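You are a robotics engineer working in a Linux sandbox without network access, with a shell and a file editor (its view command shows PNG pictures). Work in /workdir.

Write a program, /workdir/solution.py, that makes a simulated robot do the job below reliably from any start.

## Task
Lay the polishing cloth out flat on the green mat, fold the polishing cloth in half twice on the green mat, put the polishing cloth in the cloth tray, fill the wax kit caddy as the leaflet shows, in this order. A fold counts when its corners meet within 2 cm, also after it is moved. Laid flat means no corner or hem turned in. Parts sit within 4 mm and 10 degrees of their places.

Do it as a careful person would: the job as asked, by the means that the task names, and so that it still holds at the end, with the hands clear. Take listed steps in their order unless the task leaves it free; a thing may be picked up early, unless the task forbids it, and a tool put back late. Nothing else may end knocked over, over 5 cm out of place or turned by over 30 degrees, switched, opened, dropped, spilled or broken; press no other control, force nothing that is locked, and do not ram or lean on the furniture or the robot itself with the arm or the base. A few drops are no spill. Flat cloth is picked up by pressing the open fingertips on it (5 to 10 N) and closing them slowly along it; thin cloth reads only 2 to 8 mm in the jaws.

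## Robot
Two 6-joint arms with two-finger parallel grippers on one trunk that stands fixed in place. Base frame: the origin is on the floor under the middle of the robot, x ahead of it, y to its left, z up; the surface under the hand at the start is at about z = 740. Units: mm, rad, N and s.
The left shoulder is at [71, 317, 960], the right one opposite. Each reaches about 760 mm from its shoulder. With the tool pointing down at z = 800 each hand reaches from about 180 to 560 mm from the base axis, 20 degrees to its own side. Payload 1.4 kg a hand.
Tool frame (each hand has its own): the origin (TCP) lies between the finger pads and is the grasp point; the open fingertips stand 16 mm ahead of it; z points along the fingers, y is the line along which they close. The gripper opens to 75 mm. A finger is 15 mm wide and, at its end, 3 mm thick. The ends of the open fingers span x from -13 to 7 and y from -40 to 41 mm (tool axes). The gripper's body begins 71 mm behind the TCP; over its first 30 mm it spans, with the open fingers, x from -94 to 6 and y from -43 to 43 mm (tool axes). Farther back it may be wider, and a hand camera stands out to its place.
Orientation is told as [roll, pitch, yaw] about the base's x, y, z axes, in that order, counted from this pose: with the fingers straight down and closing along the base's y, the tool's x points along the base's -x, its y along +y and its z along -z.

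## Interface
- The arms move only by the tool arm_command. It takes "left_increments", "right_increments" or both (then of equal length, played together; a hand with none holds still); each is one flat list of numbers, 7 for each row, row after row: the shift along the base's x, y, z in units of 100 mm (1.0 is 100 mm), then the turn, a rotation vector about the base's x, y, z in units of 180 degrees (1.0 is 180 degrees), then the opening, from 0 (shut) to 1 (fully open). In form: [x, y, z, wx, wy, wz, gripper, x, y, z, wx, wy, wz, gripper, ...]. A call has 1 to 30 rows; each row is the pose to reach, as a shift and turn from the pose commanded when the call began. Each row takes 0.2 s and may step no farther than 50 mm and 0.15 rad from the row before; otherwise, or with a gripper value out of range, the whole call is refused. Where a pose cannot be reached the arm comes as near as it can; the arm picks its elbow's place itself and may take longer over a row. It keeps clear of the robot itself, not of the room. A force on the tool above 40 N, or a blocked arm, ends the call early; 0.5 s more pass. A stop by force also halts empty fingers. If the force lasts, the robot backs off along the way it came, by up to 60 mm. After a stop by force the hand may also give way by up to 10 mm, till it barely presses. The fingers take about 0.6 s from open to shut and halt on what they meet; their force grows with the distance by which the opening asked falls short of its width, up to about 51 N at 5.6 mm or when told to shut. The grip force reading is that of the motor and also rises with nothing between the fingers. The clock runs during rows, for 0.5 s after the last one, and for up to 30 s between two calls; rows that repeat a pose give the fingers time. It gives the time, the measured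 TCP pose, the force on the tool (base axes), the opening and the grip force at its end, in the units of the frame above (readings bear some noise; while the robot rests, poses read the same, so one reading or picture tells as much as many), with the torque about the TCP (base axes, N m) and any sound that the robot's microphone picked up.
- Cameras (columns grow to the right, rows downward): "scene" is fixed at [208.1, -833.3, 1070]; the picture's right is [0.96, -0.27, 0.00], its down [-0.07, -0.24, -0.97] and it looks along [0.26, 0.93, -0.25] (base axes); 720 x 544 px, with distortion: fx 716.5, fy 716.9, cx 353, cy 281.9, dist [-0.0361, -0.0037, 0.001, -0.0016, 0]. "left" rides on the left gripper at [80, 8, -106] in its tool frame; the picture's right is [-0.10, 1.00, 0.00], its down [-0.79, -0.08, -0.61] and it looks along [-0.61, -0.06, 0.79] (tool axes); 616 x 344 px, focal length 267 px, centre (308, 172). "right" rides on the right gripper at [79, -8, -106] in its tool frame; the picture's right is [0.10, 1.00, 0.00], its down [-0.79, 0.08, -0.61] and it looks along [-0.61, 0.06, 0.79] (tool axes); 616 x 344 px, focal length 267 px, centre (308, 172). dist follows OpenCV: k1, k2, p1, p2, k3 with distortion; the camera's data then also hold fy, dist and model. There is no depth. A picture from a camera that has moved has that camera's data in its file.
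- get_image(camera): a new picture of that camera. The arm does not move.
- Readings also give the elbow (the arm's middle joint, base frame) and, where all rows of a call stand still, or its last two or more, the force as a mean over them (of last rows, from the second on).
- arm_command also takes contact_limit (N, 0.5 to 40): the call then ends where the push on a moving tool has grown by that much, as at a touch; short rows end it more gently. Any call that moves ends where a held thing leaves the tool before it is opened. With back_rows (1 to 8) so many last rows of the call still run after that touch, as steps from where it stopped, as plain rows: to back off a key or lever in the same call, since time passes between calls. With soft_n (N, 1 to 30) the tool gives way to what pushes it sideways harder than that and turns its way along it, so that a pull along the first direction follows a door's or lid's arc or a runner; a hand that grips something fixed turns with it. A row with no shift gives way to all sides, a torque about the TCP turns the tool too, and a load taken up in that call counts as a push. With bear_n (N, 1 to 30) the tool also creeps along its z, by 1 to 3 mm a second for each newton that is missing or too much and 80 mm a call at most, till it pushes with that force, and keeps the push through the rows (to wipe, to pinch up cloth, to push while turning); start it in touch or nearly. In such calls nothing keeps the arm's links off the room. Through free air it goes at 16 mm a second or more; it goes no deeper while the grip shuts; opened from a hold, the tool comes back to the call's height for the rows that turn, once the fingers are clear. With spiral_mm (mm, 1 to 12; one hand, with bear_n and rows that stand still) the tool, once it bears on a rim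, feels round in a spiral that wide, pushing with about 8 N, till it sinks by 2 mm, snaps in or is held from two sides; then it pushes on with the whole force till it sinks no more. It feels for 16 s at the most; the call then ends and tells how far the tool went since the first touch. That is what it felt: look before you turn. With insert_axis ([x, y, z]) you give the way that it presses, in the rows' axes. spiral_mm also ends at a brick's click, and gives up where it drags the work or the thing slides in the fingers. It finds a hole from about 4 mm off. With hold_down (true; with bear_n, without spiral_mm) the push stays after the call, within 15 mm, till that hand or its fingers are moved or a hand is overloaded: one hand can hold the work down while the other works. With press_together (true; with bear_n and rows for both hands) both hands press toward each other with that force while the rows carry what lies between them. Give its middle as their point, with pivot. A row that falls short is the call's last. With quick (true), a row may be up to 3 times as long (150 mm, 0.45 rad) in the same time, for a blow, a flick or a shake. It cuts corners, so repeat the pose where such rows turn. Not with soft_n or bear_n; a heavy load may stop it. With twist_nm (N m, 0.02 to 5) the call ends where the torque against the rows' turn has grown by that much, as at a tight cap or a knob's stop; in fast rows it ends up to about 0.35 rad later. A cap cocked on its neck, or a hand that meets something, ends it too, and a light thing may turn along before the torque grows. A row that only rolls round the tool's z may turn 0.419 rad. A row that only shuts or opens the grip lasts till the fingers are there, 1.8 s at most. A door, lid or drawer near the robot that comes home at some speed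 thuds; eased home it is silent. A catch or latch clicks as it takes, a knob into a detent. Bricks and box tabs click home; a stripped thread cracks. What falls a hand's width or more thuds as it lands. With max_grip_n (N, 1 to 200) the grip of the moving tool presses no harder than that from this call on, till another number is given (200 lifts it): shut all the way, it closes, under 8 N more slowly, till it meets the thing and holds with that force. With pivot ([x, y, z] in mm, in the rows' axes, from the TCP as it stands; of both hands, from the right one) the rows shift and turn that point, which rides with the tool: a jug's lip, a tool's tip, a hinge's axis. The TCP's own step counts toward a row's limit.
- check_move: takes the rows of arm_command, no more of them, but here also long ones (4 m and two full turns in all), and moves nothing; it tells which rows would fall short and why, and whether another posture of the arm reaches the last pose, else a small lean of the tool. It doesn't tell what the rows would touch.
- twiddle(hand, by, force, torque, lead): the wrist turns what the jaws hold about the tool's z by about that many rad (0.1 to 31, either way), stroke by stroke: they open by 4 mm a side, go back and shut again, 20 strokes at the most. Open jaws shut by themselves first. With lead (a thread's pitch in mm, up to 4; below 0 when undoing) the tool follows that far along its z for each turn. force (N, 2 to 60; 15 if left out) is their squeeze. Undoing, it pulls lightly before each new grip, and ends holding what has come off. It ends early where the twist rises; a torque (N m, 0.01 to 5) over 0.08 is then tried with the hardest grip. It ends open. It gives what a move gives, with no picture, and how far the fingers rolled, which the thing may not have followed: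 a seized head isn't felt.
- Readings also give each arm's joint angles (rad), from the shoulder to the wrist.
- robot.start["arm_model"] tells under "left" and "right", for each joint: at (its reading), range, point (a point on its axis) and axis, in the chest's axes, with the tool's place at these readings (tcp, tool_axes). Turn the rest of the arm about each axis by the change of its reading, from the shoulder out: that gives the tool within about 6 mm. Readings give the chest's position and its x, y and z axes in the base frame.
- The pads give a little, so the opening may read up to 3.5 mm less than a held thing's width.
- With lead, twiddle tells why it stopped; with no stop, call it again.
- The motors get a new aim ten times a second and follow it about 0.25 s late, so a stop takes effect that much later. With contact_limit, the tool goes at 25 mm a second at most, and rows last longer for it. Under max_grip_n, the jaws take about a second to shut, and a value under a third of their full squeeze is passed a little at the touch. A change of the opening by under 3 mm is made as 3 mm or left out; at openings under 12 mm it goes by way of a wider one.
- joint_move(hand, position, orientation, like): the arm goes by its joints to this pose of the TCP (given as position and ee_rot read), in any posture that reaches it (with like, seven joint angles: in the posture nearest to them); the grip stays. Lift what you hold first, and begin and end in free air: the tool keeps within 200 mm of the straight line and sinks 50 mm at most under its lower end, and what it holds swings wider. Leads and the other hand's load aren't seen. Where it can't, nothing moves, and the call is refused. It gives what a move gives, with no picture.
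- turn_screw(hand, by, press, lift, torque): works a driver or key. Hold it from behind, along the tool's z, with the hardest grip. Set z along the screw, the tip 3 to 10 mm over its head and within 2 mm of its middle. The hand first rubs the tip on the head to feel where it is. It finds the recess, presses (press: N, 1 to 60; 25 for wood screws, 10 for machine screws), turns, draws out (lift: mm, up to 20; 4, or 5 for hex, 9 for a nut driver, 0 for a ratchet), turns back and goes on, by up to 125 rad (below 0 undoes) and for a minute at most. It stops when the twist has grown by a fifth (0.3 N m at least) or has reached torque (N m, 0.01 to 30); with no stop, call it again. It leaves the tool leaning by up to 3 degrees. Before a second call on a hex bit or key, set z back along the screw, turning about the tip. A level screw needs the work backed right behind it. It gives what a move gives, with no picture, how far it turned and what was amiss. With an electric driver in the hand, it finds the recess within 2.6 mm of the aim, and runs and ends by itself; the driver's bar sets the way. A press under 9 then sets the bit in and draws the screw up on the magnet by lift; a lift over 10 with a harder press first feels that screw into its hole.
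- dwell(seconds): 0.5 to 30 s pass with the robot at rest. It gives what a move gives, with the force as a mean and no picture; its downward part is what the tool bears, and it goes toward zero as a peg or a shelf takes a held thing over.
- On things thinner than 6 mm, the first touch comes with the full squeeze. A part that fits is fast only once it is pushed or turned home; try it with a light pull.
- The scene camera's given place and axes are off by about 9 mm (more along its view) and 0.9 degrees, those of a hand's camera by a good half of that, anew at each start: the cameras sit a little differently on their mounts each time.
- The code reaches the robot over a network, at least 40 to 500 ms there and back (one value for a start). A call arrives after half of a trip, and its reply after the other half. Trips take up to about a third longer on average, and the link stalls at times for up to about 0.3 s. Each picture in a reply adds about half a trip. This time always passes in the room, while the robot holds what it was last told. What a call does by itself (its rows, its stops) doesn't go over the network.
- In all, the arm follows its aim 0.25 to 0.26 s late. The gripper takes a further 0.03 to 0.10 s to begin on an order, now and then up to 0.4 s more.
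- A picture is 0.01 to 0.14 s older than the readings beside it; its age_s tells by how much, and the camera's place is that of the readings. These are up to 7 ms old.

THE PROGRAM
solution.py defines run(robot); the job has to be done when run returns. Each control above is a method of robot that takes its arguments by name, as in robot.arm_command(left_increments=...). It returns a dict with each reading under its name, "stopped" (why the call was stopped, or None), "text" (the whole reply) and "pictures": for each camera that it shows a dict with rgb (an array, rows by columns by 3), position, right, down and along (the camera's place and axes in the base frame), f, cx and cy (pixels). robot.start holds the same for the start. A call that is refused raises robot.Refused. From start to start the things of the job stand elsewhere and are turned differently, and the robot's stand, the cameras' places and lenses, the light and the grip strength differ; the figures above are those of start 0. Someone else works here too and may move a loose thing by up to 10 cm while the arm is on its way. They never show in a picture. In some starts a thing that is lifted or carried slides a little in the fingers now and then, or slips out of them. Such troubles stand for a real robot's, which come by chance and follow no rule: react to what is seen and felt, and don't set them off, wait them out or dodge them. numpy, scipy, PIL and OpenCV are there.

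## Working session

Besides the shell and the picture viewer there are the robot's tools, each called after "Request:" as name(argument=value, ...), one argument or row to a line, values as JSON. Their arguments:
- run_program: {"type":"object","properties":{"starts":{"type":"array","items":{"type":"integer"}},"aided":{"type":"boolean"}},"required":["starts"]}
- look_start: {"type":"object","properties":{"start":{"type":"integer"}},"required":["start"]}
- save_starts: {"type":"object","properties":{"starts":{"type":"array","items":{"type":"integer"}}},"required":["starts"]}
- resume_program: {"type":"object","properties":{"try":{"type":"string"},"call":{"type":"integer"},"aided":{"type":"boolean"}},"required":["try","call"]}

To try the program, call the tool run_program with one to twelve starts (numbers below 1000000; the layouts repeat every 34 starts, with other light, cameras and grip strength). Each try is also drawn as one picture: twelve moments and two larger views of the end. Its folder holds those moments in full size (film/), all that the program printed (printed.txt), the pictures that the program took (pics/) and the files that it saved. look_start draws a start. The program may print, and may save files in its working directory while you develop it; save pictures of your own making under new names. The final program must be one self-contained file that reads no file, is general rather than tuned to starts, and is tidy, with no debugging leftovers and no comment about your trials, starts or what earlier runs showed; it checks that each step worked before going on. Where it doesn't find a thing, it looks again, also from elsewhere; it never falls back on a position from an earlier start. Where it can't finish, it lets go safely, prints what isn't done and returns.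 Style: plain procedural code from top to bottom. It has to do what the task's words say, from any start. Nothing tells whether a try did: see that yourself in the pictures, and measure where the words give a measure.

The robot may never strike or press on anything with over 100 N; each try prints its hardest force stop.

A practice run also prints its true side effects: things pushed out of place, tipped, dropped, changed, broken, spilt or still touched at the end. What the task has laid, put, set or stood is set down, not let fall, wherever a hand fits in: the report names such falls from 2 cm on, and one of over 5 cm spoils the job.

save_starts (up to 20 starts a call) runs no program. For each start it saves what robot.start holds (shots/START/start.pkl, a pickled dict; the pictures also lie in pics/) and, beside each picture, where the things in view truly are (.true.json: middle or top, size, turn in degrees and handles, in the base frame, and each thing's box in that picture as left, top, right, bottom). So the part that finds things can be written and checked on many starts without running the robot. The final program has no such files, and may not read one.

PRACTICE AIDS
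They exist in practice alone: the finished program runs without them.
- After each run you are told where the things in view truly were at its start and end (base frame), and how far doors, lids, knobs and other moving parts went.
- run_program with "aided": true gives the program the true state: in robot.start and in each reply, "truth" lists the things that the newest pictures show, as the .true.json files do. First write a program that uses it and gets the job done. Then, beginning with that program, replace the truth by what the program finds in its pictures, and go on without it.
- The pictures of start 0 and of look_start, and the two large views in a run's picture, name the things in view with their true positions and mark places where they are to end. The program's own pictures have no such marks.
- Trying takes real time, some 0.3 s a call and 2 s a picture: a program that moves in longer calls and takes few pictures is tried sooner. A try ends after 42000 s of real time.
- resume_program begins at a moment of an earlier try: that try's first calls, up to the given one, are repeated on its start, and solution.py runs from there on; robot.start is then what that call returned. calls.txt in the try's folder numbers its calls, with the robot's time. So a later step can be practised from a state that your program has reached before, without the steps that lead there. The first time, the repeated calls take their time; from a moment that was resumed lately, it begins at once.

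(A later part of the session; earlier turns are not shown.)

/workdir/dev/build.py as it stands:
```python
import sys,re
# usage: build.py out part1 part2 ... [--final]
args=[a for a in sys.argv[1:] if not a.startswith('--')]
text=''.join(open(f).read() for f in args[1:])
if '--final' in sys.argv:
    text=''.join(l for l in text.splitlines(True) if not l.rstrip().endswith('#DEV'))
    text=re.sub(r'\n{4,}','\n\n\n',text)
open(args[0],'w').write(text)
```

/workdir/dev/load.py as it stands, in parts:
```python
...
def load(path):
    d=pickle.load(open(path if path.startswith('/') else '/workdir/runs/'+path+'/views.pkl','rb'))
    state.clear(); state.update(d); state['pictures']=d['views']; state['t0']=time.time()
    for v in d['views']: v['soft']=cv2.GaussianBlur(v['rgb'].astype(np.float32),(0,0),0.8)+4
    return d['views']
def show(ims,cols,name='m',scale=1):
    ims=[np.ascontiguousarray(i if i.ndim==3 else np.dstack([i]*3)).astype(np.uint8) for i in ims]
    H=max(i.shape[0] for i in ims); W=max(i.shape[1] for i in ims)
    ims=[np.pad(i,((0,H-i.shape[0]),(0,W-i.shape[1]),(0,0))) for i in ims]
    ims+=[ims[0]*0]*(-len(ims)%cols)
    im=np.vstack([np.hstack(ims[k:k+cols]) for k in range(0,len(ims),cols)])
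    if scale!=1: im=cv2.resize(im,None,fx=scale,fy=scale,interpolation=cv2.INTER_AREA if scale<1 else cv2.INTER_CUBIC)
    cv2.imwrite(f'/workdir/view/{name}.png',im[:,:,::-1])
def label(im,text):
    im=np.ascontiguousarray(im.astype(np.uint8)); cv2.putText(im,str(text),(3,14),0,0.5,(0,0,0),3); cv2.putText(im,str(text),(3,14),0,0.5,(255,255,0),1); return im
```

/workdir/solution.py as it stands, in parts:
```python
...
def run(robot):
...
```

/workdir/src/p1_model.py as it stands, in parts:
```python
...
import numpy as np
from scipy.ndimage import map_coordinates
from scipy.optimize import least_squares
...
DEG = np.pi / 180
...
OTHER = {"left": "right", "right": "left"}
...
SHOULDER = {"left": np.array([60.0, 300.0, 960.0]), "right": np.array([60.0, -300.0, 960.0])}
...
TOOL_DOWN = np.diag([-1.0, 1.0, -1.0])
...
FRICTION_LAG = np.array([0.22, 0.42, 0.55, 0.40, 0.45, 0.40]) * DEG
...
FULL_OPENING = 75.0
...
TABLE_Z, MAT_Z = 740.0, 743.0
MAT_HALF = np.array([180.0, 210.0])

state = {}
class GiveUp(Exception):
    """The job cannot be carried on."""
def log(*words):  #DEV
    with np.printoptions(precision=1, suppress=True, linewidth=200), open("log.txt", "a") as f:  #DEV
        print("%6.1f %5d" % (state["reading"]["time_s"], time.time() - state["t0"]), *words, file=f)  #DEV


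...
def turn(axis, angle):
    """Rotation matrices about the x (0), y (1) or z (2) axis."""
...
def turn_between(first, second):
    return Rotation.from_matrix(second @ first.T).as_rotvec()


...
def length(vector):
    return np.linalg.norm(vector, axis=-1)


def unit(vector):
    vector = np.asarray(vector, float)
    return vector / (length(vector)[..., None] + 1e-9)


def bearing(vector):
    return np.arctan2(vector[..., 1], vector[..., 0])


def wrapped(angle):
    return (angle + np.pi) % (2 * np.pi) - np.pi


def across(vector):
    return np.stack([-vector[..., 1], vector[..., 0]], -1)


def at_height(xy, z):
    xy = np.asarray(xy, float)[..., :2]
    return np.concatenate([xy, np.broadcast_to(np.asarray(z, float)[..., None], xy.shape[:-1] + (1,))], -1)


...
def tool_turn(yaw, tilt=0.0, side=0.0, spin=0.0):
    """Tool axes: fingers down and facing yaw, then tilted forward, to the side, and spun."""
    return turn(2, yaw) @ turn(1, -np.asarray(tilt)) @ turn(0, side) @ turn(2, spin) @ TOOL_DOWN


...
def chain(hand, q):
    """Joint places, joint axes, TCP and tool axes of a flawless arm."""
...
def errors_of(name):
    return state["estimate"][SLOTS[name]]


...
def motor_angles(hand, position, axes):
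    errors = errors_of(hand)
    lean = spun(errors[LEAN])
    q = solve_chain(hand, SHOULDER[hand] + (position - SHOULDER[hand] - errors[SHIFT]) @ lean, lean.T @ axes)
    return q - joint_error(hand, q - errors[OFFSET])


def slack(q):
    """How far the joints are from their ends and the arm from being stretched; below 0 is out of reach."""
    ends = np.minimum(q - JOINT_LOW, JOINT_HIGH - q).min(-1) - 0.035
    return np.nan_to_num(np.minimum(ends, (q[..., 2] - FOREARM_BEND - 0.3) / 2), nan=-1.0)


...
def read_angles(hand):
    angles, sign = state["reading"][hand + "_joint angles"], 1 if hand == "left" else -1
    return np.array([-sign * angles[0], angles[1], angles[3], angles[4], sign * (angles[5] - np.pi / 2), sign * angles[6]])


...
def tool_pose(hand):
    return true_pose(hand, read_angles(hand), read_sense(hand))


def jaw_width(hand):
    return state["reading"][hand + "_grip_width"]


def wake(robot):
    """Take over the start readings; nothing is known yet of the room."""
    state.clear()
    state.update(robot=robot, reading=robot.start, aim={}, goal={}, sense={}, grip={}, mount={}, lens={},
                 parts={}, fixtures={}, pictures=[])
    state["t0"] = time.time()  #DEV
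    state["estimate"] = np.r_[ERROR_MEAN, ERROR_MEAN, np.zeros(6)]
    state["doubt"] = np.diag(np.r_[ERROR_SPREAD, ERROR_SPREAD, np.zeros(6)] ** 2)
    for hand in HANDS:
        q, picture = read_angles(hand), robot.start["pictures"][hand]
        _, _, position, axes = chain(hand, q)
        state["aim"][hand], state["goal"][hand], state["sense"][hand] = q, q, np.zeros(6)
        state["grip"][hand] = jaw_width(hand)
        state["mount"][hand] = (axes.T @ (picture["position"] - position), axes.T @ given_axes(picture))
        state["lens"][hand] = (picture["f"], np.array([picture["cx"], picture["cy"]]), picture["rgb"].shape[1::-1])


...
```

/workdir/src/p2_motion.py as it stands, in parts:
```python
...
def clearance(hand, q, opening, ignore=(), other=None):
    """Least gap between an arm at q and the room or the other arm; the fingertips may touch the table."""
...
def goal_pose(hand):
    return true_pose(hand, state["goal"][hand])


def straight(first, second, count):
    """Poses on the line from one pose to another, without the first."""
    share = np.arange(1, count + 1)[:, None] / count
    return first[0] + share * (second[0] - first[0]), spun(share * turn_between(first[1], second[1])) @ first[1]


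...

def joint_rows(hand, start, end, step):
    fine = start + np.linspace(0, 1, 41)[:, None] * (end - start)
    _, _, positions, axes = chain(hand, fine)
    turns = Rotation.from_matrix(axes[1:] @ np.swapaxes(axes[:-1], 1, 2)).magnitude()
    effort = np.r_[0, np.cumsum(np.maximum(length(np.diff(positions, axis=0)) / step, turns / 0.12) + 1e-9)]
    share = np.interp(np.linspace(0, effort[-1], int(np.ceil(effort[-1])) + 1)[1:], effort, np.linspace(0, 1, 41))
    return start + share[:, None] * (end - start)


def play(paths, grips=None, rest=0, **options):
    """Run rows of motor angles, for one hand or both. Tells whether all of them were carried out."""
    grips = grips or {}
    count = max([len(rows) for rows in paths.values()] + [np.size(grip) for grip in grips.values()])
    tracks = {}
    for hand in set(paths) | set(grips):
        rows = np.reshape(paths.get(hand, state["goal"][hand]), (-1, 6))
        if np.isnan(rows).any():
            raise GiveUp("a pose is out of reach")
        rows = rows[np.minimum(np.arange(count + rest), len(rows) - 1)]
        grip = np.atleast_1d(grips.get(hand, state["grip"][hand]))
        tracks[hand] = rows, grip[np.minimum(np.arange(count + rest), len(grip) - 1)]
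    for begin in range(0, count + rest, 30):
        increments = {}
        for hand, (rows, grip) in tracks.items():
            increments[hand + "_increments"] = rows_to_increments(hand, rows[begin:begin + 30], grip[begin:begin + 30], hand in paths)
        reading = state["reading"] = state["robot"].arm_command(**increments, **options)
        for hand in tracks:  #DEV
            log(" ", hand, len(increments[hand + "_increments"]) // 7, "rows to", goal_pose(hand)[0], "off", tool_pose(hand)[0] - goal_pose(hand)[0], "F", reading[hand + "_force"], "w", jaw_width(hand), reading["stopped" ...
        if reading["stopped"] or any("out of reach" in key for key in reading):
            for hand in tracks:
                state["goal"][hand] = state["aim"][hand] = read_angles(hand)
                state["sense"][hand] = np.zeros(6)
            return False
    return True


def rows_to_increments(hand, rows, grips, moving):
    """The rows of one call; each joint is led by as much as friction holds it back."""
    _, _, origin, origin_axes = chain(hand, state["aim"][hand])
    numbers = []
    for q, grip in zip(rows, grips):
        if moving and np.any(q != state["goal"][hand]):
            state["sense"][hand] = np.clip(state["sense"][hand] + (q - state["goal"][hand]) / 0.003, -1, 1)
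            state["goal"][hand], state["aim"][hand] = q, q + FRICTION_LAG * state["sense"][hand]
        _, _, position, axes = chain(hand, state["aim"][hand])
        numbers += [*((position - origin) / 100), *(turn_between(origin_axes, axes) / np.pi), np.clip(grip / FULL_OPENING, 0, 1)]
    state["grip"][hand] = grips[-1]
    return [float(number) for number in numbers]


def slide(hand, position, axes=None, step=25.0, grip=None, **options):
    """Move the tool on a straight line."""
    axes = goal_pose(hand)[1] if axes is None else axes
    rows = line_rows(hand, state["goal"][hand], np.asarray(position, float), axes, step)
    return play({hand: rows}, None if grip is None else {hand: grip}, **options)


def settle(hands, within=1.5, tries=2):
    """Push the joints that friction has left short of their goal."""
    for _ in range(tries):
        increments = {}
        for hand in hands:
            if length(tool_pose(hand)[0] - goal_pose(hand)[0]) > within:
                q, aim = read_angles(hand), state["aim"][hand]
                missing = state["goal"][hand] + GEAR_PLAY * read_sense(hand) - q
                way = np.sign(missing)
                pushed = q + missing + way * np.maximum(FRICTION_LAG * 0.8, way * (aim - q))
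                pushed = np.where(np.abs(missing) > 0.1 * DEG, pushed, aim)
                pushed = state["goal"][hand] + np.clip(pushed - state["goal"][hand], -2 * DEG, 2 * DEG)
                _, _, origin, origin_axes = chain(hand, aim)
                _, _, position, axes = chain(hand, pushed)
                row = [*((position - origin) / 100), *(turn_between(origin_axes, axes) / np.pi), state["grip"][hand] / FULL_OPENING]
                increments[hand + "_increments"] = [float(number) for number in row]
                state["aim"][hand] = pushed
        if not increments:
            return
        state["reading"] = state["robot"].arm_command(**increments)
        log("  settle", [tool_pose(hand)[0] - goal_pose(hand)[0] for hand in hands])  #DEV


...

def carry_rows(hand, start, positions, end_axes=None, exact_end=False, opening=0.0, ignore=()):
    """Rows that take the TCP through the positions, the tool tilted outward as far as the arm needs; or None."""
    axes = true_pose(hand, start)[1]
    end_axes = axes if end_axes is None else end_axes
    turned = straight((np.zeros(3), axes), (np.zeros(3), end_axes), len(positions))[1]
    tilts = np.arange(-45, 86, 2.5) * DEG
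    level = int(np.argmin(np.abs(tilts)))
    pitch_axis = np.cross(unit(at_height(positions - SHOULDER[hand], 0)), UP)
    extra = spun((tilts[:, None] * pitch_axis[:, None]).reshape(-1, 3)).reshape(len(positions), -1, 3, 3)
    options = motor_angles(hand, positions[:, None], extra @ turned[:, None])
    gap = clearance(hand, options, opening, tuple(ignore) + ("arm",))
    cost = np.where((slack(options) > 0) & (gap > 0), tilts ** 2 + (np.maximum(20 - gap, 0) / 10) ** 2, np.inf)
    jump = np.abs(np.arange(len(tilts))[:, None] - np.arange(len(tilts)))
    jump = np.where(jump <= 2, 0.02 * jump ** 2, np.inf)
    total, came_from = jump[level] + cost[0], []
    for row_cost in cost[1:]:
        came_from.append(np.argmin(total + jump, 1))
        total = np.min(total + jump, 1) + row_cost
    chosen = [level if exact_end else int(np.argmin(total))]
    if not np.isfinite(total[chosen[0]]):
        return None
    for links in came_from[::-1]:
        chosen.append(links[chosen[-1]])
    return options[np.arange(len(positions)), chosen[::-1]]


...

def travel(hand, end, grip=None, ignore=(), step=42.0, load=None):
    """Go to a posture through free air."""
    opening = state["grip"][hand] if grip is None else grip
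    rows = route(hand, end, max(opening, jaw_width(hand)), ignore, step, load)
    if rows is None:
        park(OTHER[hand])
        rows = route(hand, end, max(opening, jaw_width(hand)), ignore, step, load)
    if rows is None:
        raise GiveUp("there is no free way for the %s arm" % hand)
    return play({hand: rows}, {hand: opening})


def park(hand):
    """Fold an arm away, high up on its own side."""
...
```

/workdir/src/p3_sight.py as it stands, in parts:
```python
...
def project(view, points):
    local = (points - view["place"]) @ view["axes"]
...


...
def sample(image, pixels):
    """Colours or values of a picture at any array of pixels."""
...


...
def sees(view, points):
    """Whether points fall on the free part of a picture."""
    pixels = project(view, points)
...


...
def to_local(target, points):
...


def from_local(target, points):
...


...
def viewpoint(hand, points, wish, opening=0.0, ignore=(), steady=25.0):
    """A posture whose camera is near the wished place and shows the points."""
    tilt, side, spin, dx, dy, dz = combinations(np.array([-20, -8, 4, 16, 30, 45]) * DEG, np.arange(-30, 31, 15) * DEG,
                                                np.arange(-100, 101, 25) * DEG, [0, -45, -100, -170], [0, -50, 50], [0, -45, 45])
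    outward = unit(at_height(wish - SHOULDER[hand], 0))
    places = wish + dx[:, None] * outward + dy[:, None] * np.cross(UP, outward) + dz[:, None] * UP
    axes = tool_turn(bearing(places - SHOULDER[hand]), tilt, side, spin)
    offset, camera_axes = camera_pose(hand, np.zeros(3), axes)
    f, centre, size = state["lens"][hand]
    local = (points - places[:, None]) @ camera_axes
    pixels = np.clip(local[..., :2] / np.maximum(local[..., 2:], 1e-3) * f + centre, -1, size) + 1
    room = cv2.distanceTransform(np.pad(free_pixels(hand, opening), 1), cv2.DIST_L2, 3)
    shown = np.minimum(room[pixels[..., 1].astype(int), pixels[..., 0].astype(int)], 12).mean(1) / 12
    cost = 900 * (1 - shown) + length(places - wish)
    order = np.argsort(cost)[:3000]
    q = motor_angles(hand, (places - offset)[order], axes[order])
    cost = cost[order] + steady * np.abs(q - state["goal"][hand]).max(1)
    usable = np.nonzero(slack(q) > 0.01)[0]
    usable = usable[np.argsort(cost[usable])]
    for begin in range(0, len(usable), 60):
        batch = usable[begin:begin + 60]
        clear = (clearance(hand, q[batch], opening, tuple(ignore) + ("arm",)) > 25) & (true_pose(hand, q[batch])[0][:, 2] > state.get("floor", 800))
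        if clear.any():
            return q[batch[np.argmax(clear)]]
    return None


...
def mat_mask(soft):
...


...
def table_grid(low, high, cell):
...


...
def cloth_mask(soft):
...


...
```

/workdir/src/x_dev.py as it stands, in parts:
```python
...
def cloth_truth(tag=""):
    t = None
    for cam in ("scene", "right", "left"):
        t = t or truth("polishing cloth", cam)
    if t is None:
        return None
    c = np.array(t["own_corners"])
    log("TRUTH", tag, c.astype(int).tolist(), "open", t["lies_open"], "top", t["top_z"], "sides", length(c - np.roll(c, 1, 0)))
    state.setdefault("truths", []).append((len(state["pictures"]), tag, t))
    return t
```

View /workdir/view/m.png

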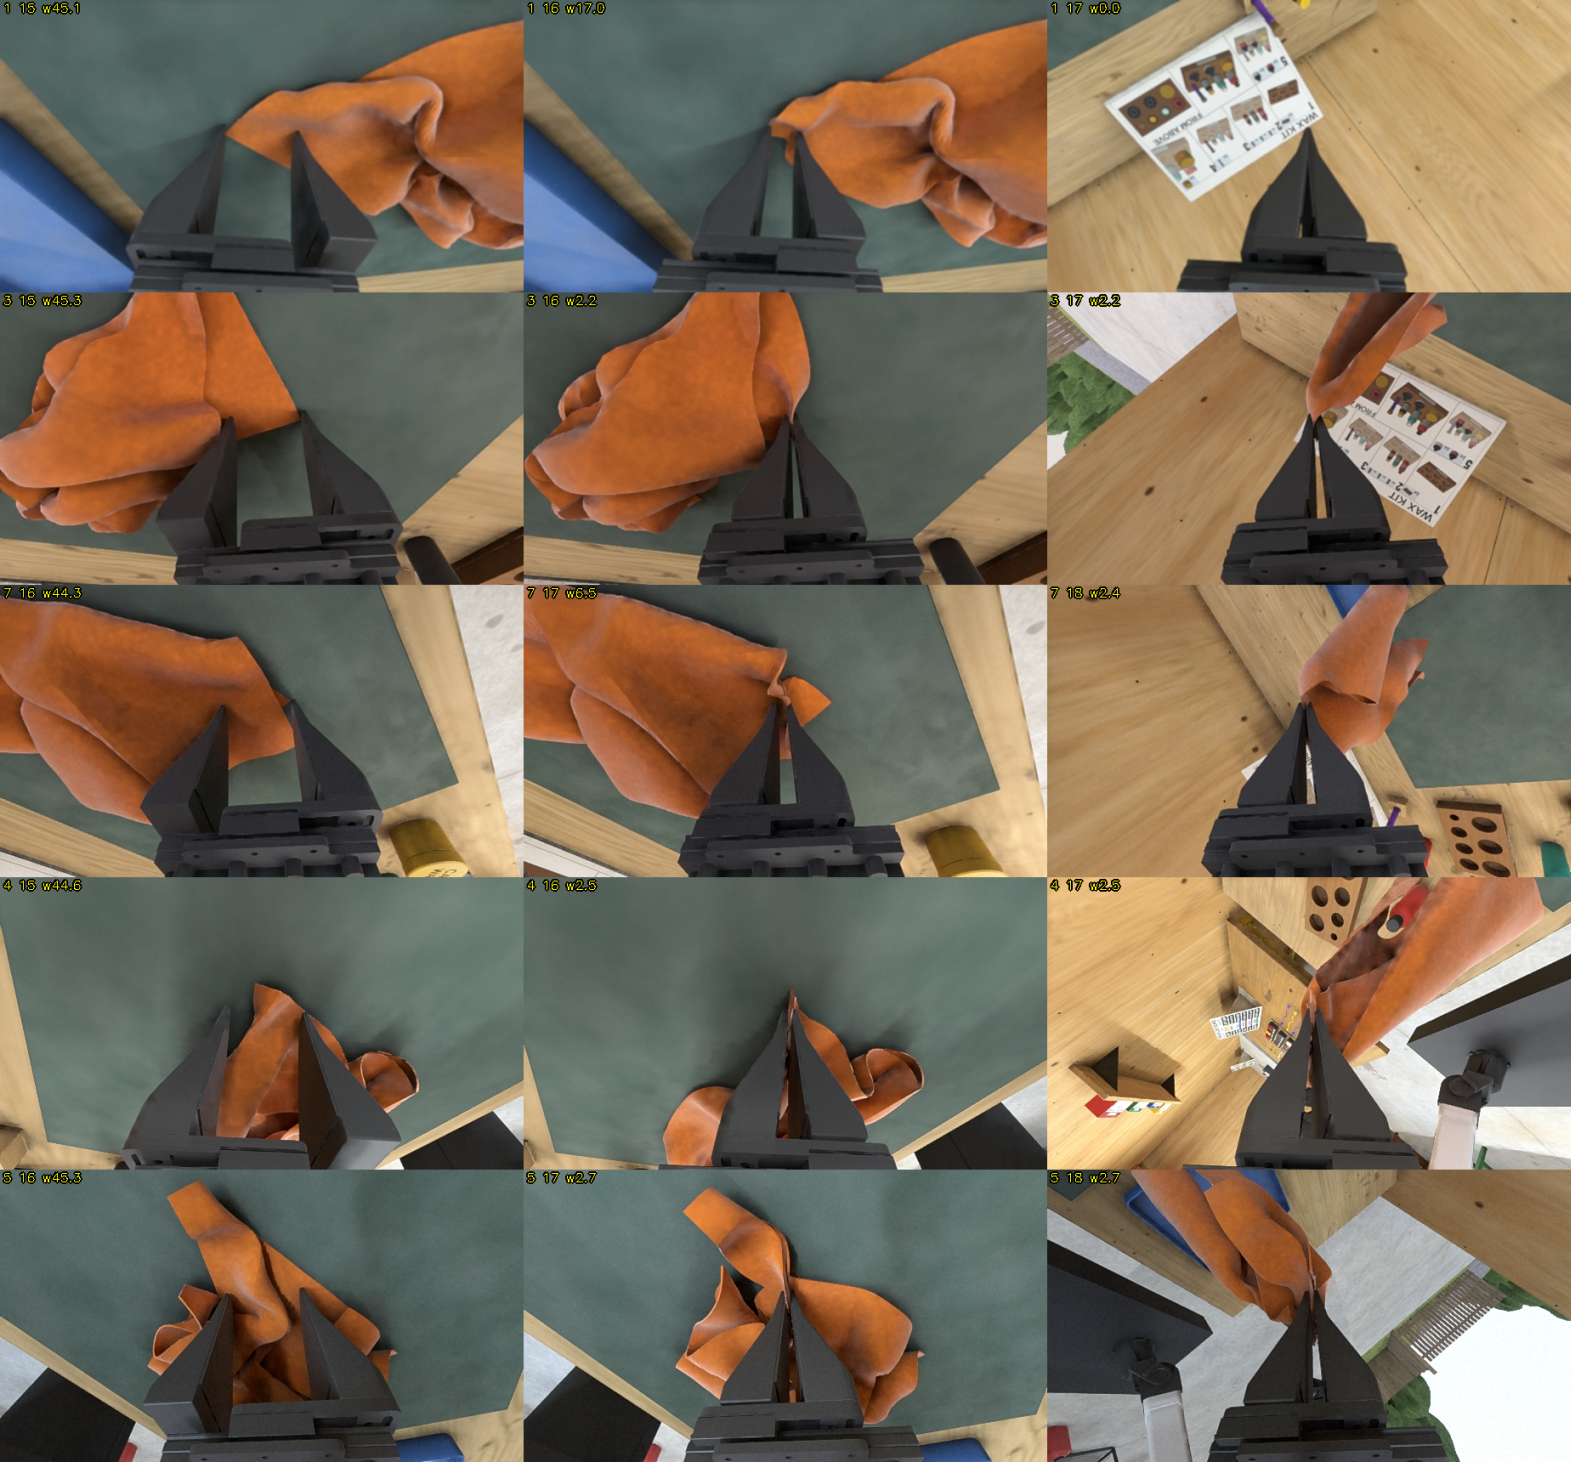

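```bash
cd /workdir; grep -n "" runs/006_start1/calls.txt | sed -n '38,47p' | cut -c1-400; ls runs/006_start1; cat runs/006_start1/printed.txt | tail -5
```

```text
38:38 78.8 s arm_command
39:39 80.2 s arm_command
40:40 81.7 s arm_command
41:41 82.0 s get_image
42:42 84.5 s arm_command
43:43 85.0 s get_image
44:44 89.2 s arm_command
45:45 89.6 s get_image
46:46 91.2 s dwell
47:47 91.5 s get_image
calls.txt
film
film.png
log.txt
pics
printed.txt
solution.py
views.pkl
    carry(hand, [start + (hang - 5) * UP, start + way * hang * 0.6 + hang * 0.38 * UP, end], 30, tool_turn(bearing(end - SHOULDER[hand]) + state["goal"][hand][5]))
    ~~~~~^^^^^^^^^^^^^^^^^^^^^^^^^^^^^^^^^^^^^^^^^^^^^^^^^^^^^^^^^^^^^^^^^^^^^^^^^^^^^^^^^^^^^^^^^^^^^^^^^^^^^^^^^^^^^^^^^^^^^^^^^^^^^^^^^^^^^^^^^^^^^^^^^^^^^^^^^^
  File "solution.py", line 914, in carry
    raise GiveUp("no way to carry %s" % (points,))
<run_path>.GiveUp: no way to carry [array([ 480.91123589,  -27.22369645, 1157.02573226]), array([ 480.91123589, -278.6391358 ,  902.22977826]), array([ 480.91123589, -441.24942871,  768.        ])]
```

```bash
cd /workdir; python3 - <<'EOF'
import re
s=open('src/p2_motion.py').read()
a=s.index('def play('); b=s.index('def slide(')
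s=s[:a]+'''def play(paths, grips=None, rest=0, **options):
    """Run rows of motor angles, for one hand or both. Tells whether all of them were carried out."""
    grips = grips or {}
    count = rest + max([len(rows) for rows in paths.values()] + [np.size(grip) for grip in grips.values()])
    tracks, pieces = {}, np.ones(count, int)
    for hand in set(paths) | set(grips):
        rows, grip = np.reshape(paths.get(hand, state["goal"][hand]), (-1, 6)), np.atleast_1d(grips.get(hand, state["grip"][hand]))
        if np.isnan(rows).any():
            raise GiveUp("a pose is out of reach")
        aims = led_by_friction(hand, rows[np.minimum(np.arange(count), len(rows) - 1)])
        tracks[hand] = aims, grip[np.minimum(np.arange(count), len(grip) - 1)]
        pieces = np.maximum(pieces, np.ceil(row_effort(hand, aims, 47.0, 0.14)).astype(int))
    marks = np.concatenate([row + np.arange(1, number + 1) / number for row, number in enumerate(pieces)])
    for begin in range(0, len(marks), 30):
        increments = {}
        for hand, (aims, grip) in tracks.items():
            chunk = marks[begin:begin + 30]
            rows = np.stack([np.interp(chunk, np.arange(count + 1), column) for column in aims.T], -1)
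            increments[hand + "_increments"] = to_increments(hand, rows, grip[np.ceil(chunk).astype(int) - 1])
        reading = state["reading"] = state["robot"].arm_command(**increments, **options)
        for hand in tracks:  #DEV
            log(" ", hand, len(increments[hand + "_increments"]) // 7, "rows to", goal_pose(hand)[0], "off", tool_pose(hand)[0] - goal_pose(hand)[0], "F", reading[hand + "_force"], "w", jaw_width(hand), reading["stopped"] or "", [(k, v) for k, v in reading.items() if not k.startswith(("left_", "right_", "chest", "time", "text", "pictures", "stopped", "truth"))] or "")  #DEV
        if reading["stopped"] or any("out of reach" in key for key in reading):
            log("  TEXT", [line for line in reading["text"].splitlines() if not line.startswith(("left_", "right_", "chest", "time"))])  #DEV
            for hand in tracks:
                state["goal"][hand] = state["aim"][hand] = read_angles(hand)
                state["sense"][hand] = np.zeros(6)
            return False
    return True


def row_effort(hand, rows, step, swing):
    """The steps from row to row, as shares of the longest allowed shift or turn."""
    _, _, positions, axes = chain(hand, rows)
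    turns = Rotation.from_matrix(axes[1:] @ np.swapaxes(axes[:-1], 1, 2)).magnitude()
    return np.maximum(length(np.diff(positions, axis=0)) / step, turns / swing)


def led_by_friction(hand, rows):
    """The aims for the motors, from the present one on: each joint is led by as much as friction holds it back."""
    aims = [state["aim"][hand]]
    for q in rows:
        moved = np.any(q != state["goal"][hand])
        state["sense"][hand] = np.clip(state["sense"][hand] + (q - state["goal"][hand]) / 0.003, -1, 1)
        state["goal"][hand] = q
        aims.append(q + FRICTION_LAG * state["sense"][hand] if moved else aims[-1])
    return np.array(aims)


def to_increments(hand, aims, grips):
    _, _, origin, origin_axes = chain(hand, state["aim"][hand])
    _, _, positions, axes = chain(hand, aims)
    state["aim"][hand], state["grip"][hand] = aims[-1], grips[-1]
    rows = np.c_[(positions - origin) / 100, turn_between(origin_axes, axes) / np.pi, np.clip(np.divide(grips, FULL_OPENING), 0, 1)]
    return rows.ravel().tolist()


'''+s[b:]
a=s.index('                _, _, origin, origin_axes = chain(hand, aim)'); b=s.index('        if not increments:')
s=s[:a]+'''                increments[hand + "_increments"] = to_increments(hand, pushed[None], [state["grip"][hand]])
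'''+s[b:]
a=s.index('def joint_rows('); b=s.index('def play(')
s=s[:a]+'''def joint_rows(hand, start, end, step):
    shares = np.linspace(0, 1, 41)
    effort = np.r_[0, np.cumsum(row_effort(hand, start + shares[:, None] * (end - start), step, 0.12) + 1e-9)]
    shares = np.interp(np.linspace(0, effort[-1], int(np.ceil(effort[-1])) + 1)[1:], effort, shares)
    return start + shares[:, None] * (end - start)


'''+s[b:]
a=s.index('def carry_rows('); b=s.index('def travel(')
s=s[:a]+'''def leaning(hand, position, axes):
    """Tilt, side tilt and spin of the tool, counted from the way that the arm reaches."""
    rest = turn(2, -bearing(position - SHOULDER[hand])) @ axes @ TOOL_DOWN
    return np.array([-np.arctan2(rest[0, 2], rest[2, 2]), -np.arcsin(rest[1, 2]), np.arctan2(rest[1, 0], rest[1, 1])])


def carry_rows(hand, positions, end=None):
    """Rows that take the TCP through the positions to the leaning end, tilted outward as far as the arm needs; or None."""
    first = leaning(hand, *goal_pose(hand))
    end = np.array([0, 0, np.clip(first[2], -1.6, 1.6)]) if end is None else end
    tilt, side, spin = np.linspace(first, end, len(positions) + 1)[1:].T[..., None]
    extra = np.arange(-60, 96, 2.5) * DEG
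    options = motor_angles(hand, positions[:, None], tool_turn(bearing(positions - SHOULDER[hand])[:, None], tilt + extra, side, spin))
    gap = clearance(hand, options, 10.0, ("arm",))
    cost = np.where((slack(options) > 0) & (gap > 0), extra ** 2 + (np.maximum(20 - gap, 0) / 10) ** 2, np.inf)
    cost[-1] *= 20
    jump = 0.03 * (np.arange(len(extra))[:, None] - np.arange(len(extra))) ** 2
    total, came_from = jump[np.argmin(np.abs(extra))] + cost[0], []
    for row_cost in cost[1:]:
        came_from.append(np.argmin(total + jump, 1))
        total = np.min(total + jump, 1) + row_cost
    chosen = [int(np.argmin(total))]
    if not np.isfinite(total[chosen[0]]):
        return None
    for links in came_from[::-1]:
        chosen.append(links[chosen[-1]])
    return options[np.arange(len(positions)), chosen[::-1]]


def carry(ways, step=28.0, ends=None, **options):
    """Take one hand or both along their points, in step with each other."""
    ways = {hand: np.vstack([goal_pose(hand)[0], way]) for hand, way in ways.items()}
    legs = np.max([length(np.diff(way, axis=0)) for way in ways.values()], 0)
    along = np.r_[0, np.cumsum(legs + 1e-6)]
    marks = np.linspace(0, along[-1], int(np.ceil(along[-1] / step)) + 1)[1:]
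    paths = {}
    for hand, way in ways.items():
        paths[hand] = carry_rows(hand, np.stack([np.interp(marks, along, column) for column in way.T], -1), (ends or {}).get(hand))
        if paths[hand] is None:
            log("NO WAY", hand, way.round().tolist(), leaning(hand, *goal_pose(hand)) / DEG)  #DEV
            raise GiveUp("the %s hand cannot carry the cloth that way" % hand)
    return play(paths, **options)


def facing(hand, position, yaw):
    """The upright leaning that comes nearest to facing yaw at this position."""
    return np.array([0, 0, np.clip(wrapped(yaw - bearing(position - SHOULDER[hand])), -1.75, 1.75)])


'''+s[b:]
s=s.replace('''    if rows is None:
        park(OTHER[hand])''','''    if rows is None and OTHER[hand] not in state["holding"]:
        park(OTHER[hand])''')
open('src/p2_motion.py','w').write(s)
s=open('src/p1_model.py').read()
s=s.replace('parts={}, fixtures={}, pictures=[])','holding={}, parts={}, fixtures={}, pictures=[])')
s=s.replace('MAT_HALF = np.array([180.0, 210.0])','MAT_HALF = np.array([180.0, 210.0])\nCLOTH_HALF = np.array([140.0, 170.0])')
open('src/p1_model.py','w').write(s)
s=open('src/p3_sight.py').read()
s=s.replace('''        clear = (clearance(hand, q[batch], opening, tuple(ignore) + ("arm",)) > 25)''','''        clear = (clearance(hand, q[batch], opening, tuple(ignore) + (() if OTHER[hand] in state["holding"] else ("arm",))) > 25)''')
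open('src/p3_sight.py','w').write(s)
EOF
cat > src/p4_cloth_sight.py <<'EOF'
# ---------------------------------------------------------------- seeing the cloth

def cloth_outline(views):
    """The outline of the cloth on the mat's plane, at steps of 2 mm, anticlockwise; or None."""
    cell, middle = 1.5, errors_of("mat")[:2]
    grid = table_grid(middle - (300, 480), middle + (300, 380), cell)
    points = at_height(grid, MAT_Z + 2)
    on_mat = np.all(np.abs(to_local("mat", grid)) < MAT_HALF - 4, -1)
    cloth, bare = np.zeros(on_mat.shape, bool), np.zeros(on_mat.shape, bool)
    for view in views:
        colours = sample(view["soft"], np.clip(project(view, points), -9, 9999))
        red, green, blue = np.moveaxis(colours, -1, 0)
        orange = cloth_mask(colours) | (on_mat & (red > green * 1.27) & (red > 70))
        seen = sees(view, points)
        cloth |= seen & orange
        bare |= seen & ~orange & np.where(on_mat, mat_mask(colours), (green > blue * 1.15) | (blue > red * 1.3))
    mask = cv2.morphologyEx((cloth & ~bare).astype(np.uint8), cv2.MORPH_CLOSE, np.ones((3, 3)))
    mask = cv2.morphologyEx(mask, cv2.MORPH_OPEN, np.ones((3, 3)))
    outlines = [c for c in cv2.findContours(mask, cv2.RETR_EXTERNAL, cv2.CHAIN_APPROX_NONE)[0] if cv2.contourArea(c) * cell ** 2 > 2500]
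    if not outlines:
        return None
    outline = grid[0, 0] + cell * max(outlines, key=cv2.contourArea)[::-1, 0]
    outline = gaussian_filter1d(outline, 1.0, axis=0, mode="wrap")
    closed = np.vstack([outline, outline[:1]])
    along = np.r_[0, np.cumsum(length(np.diff(closed, axis=0)))]
    return np.stack([np.interp(np.arange(0, along[-1], 2.0), along, column) for column in closed.T], -1)


def area_of(outline):
    return cv2.contourArea(outline.astype(np.float32))


def tips_of(outline):
    """The outline's peaks: place, outward direction, angle, and how far the sides are from straight."""
    reach = 16
    before, after = np.roll(outline, reach, 0) - outline, np.roll(outline, -reach, 0) - outline
    angle = (bearing(before) - bearing(after)) % (2 * np.pi)
    tips = []
    for index in np.nonzero((angle < 140 * DEG) & (angle == minimum_filter1d(angle, 21, mode="wrap")))[0]:
        crooked = max(np.abs((outline[(index + way * np.arange(2, reach)) % len(outline)] - outline[index]) @ across(unit(side))).max()
                      for way, side in ((-1, before[index]), (1, after[index])))
        tips.append({"xy": outline[index], "out": -unit(unit(before[index]) + unit(after[index])), "angle": angle[index], "crooked": crooked})
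    return tips


EOF
sed -i 's/^from scipy.ndimage import map_coordinates/from scipy.ndimage import gaussian_filter1d, minimum_filter1d/' src/p1_model.py
python3 dev/build.py solution.py src/p1_model.py src/p2_motion.py src/p3_sight.py src/p4_cloth_sight.py src/x_dev.py
cat >> dev/load.py <<'EOF'
def ortho(vs,cell=1.0,half=(230,280),z=MAT_Z+2):
    vs=vs if isinstance(vs,list) else [vs]
    m=errors_of('mat')
    x,y=np.meshgrid(np.arange(half[0],-half[0],-cell),np.arange(half[1],-half[1],-cell),indexing='ij')
    P=at_height(np.stack([x+m[0],y+m[1]],-1),z)
    im=np.zeros(x.shape+(3,),np.uint8)
    for v in vs[::-1]:
        ok=sees(v,P); im[ok]=sample(v['rgb'],np.clip(project(v,P),-9,9999))[ok]
    def pix(xy): 
        xy=np.asarray(xy)[...,:2]; return np.stack([(half[1]-(xy[...,1]-m[1]))/cell,(half[0]-(xy[...,0]-m[0]))/cell],-1).round().astype(np.int32)
    return im,pix
def tp(p): return tuple(int(a) for a in p)
def mat_offset(run):
    import json,re
    s=int(run.split('start')[1].split('/')[0])%34
    T={0:(440,100),1:(490,-200),2:(340,150),3:(440,150),4:(390,-100),5:(390,100),6:(340,0),7:(440,150),8:(490,-100),9:(440,0),10:(440,50),11:(390,100),12:(440,-150),13:(390,150),14:(490,-100),15:(340,100),16:(340,100),17:(440,0),18:(390,0),19:(440,100),20:(490,-100),21:(490,-100),22:(440,250),23:(390,0),24:(440,150),25:(440,150),26:(440,-50),27:(490,0),28:(440,-150),29:(490,-100),30:(490,-100),31:(390,0),32:(390,-100),33:(390,-100)}
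    c=np.array(T[s],float)
    return lambda xy: from_local('mat',np.asarray(xy,float)[...,:2]-c)
EOF
cd dev; cat > v3.py <<'EOF'
from load import *
ims=[]
for p in sorted(glob.glob('/workdir/runs/006_start*/views.pkl'))+sorted(glob.glob('/workdir/runs/005_start*/views.pkl')):
    V=load(p)
    if len(V)<10: continue
    vs=V[2:10]
    im,pix=ortho(vs[::-1],0.9,(170,180))
    o=cloth_outline(vs)
    cv2.polylines(im,[pix(o)],True,(0,255,255),1)
    for t in tips_of(o):
        cv2.line(im,tp(pix(t['xy'])),tp(pix(t['xy']+15*t['out'])),(255,255,255),1); cv2.putText(im,'%d %.0f'%(t['angle']/DEG,t['crooked']),tp(pix(t['xy']+25*t['out'])-(15,0)),0,0.4,(255,255,255),1)
    if 'truths' in state:
        for c in mat_offset(p)(state['truths'][0][2]['own_corners']): cv2.circle(im,tp(pix(c)),3,(255,0,255),-1)
    ims.append(label(im,p.split('/')[-2]))
show(ims,4)
EOF
python3 v3.py
```

```text
(no output)
```

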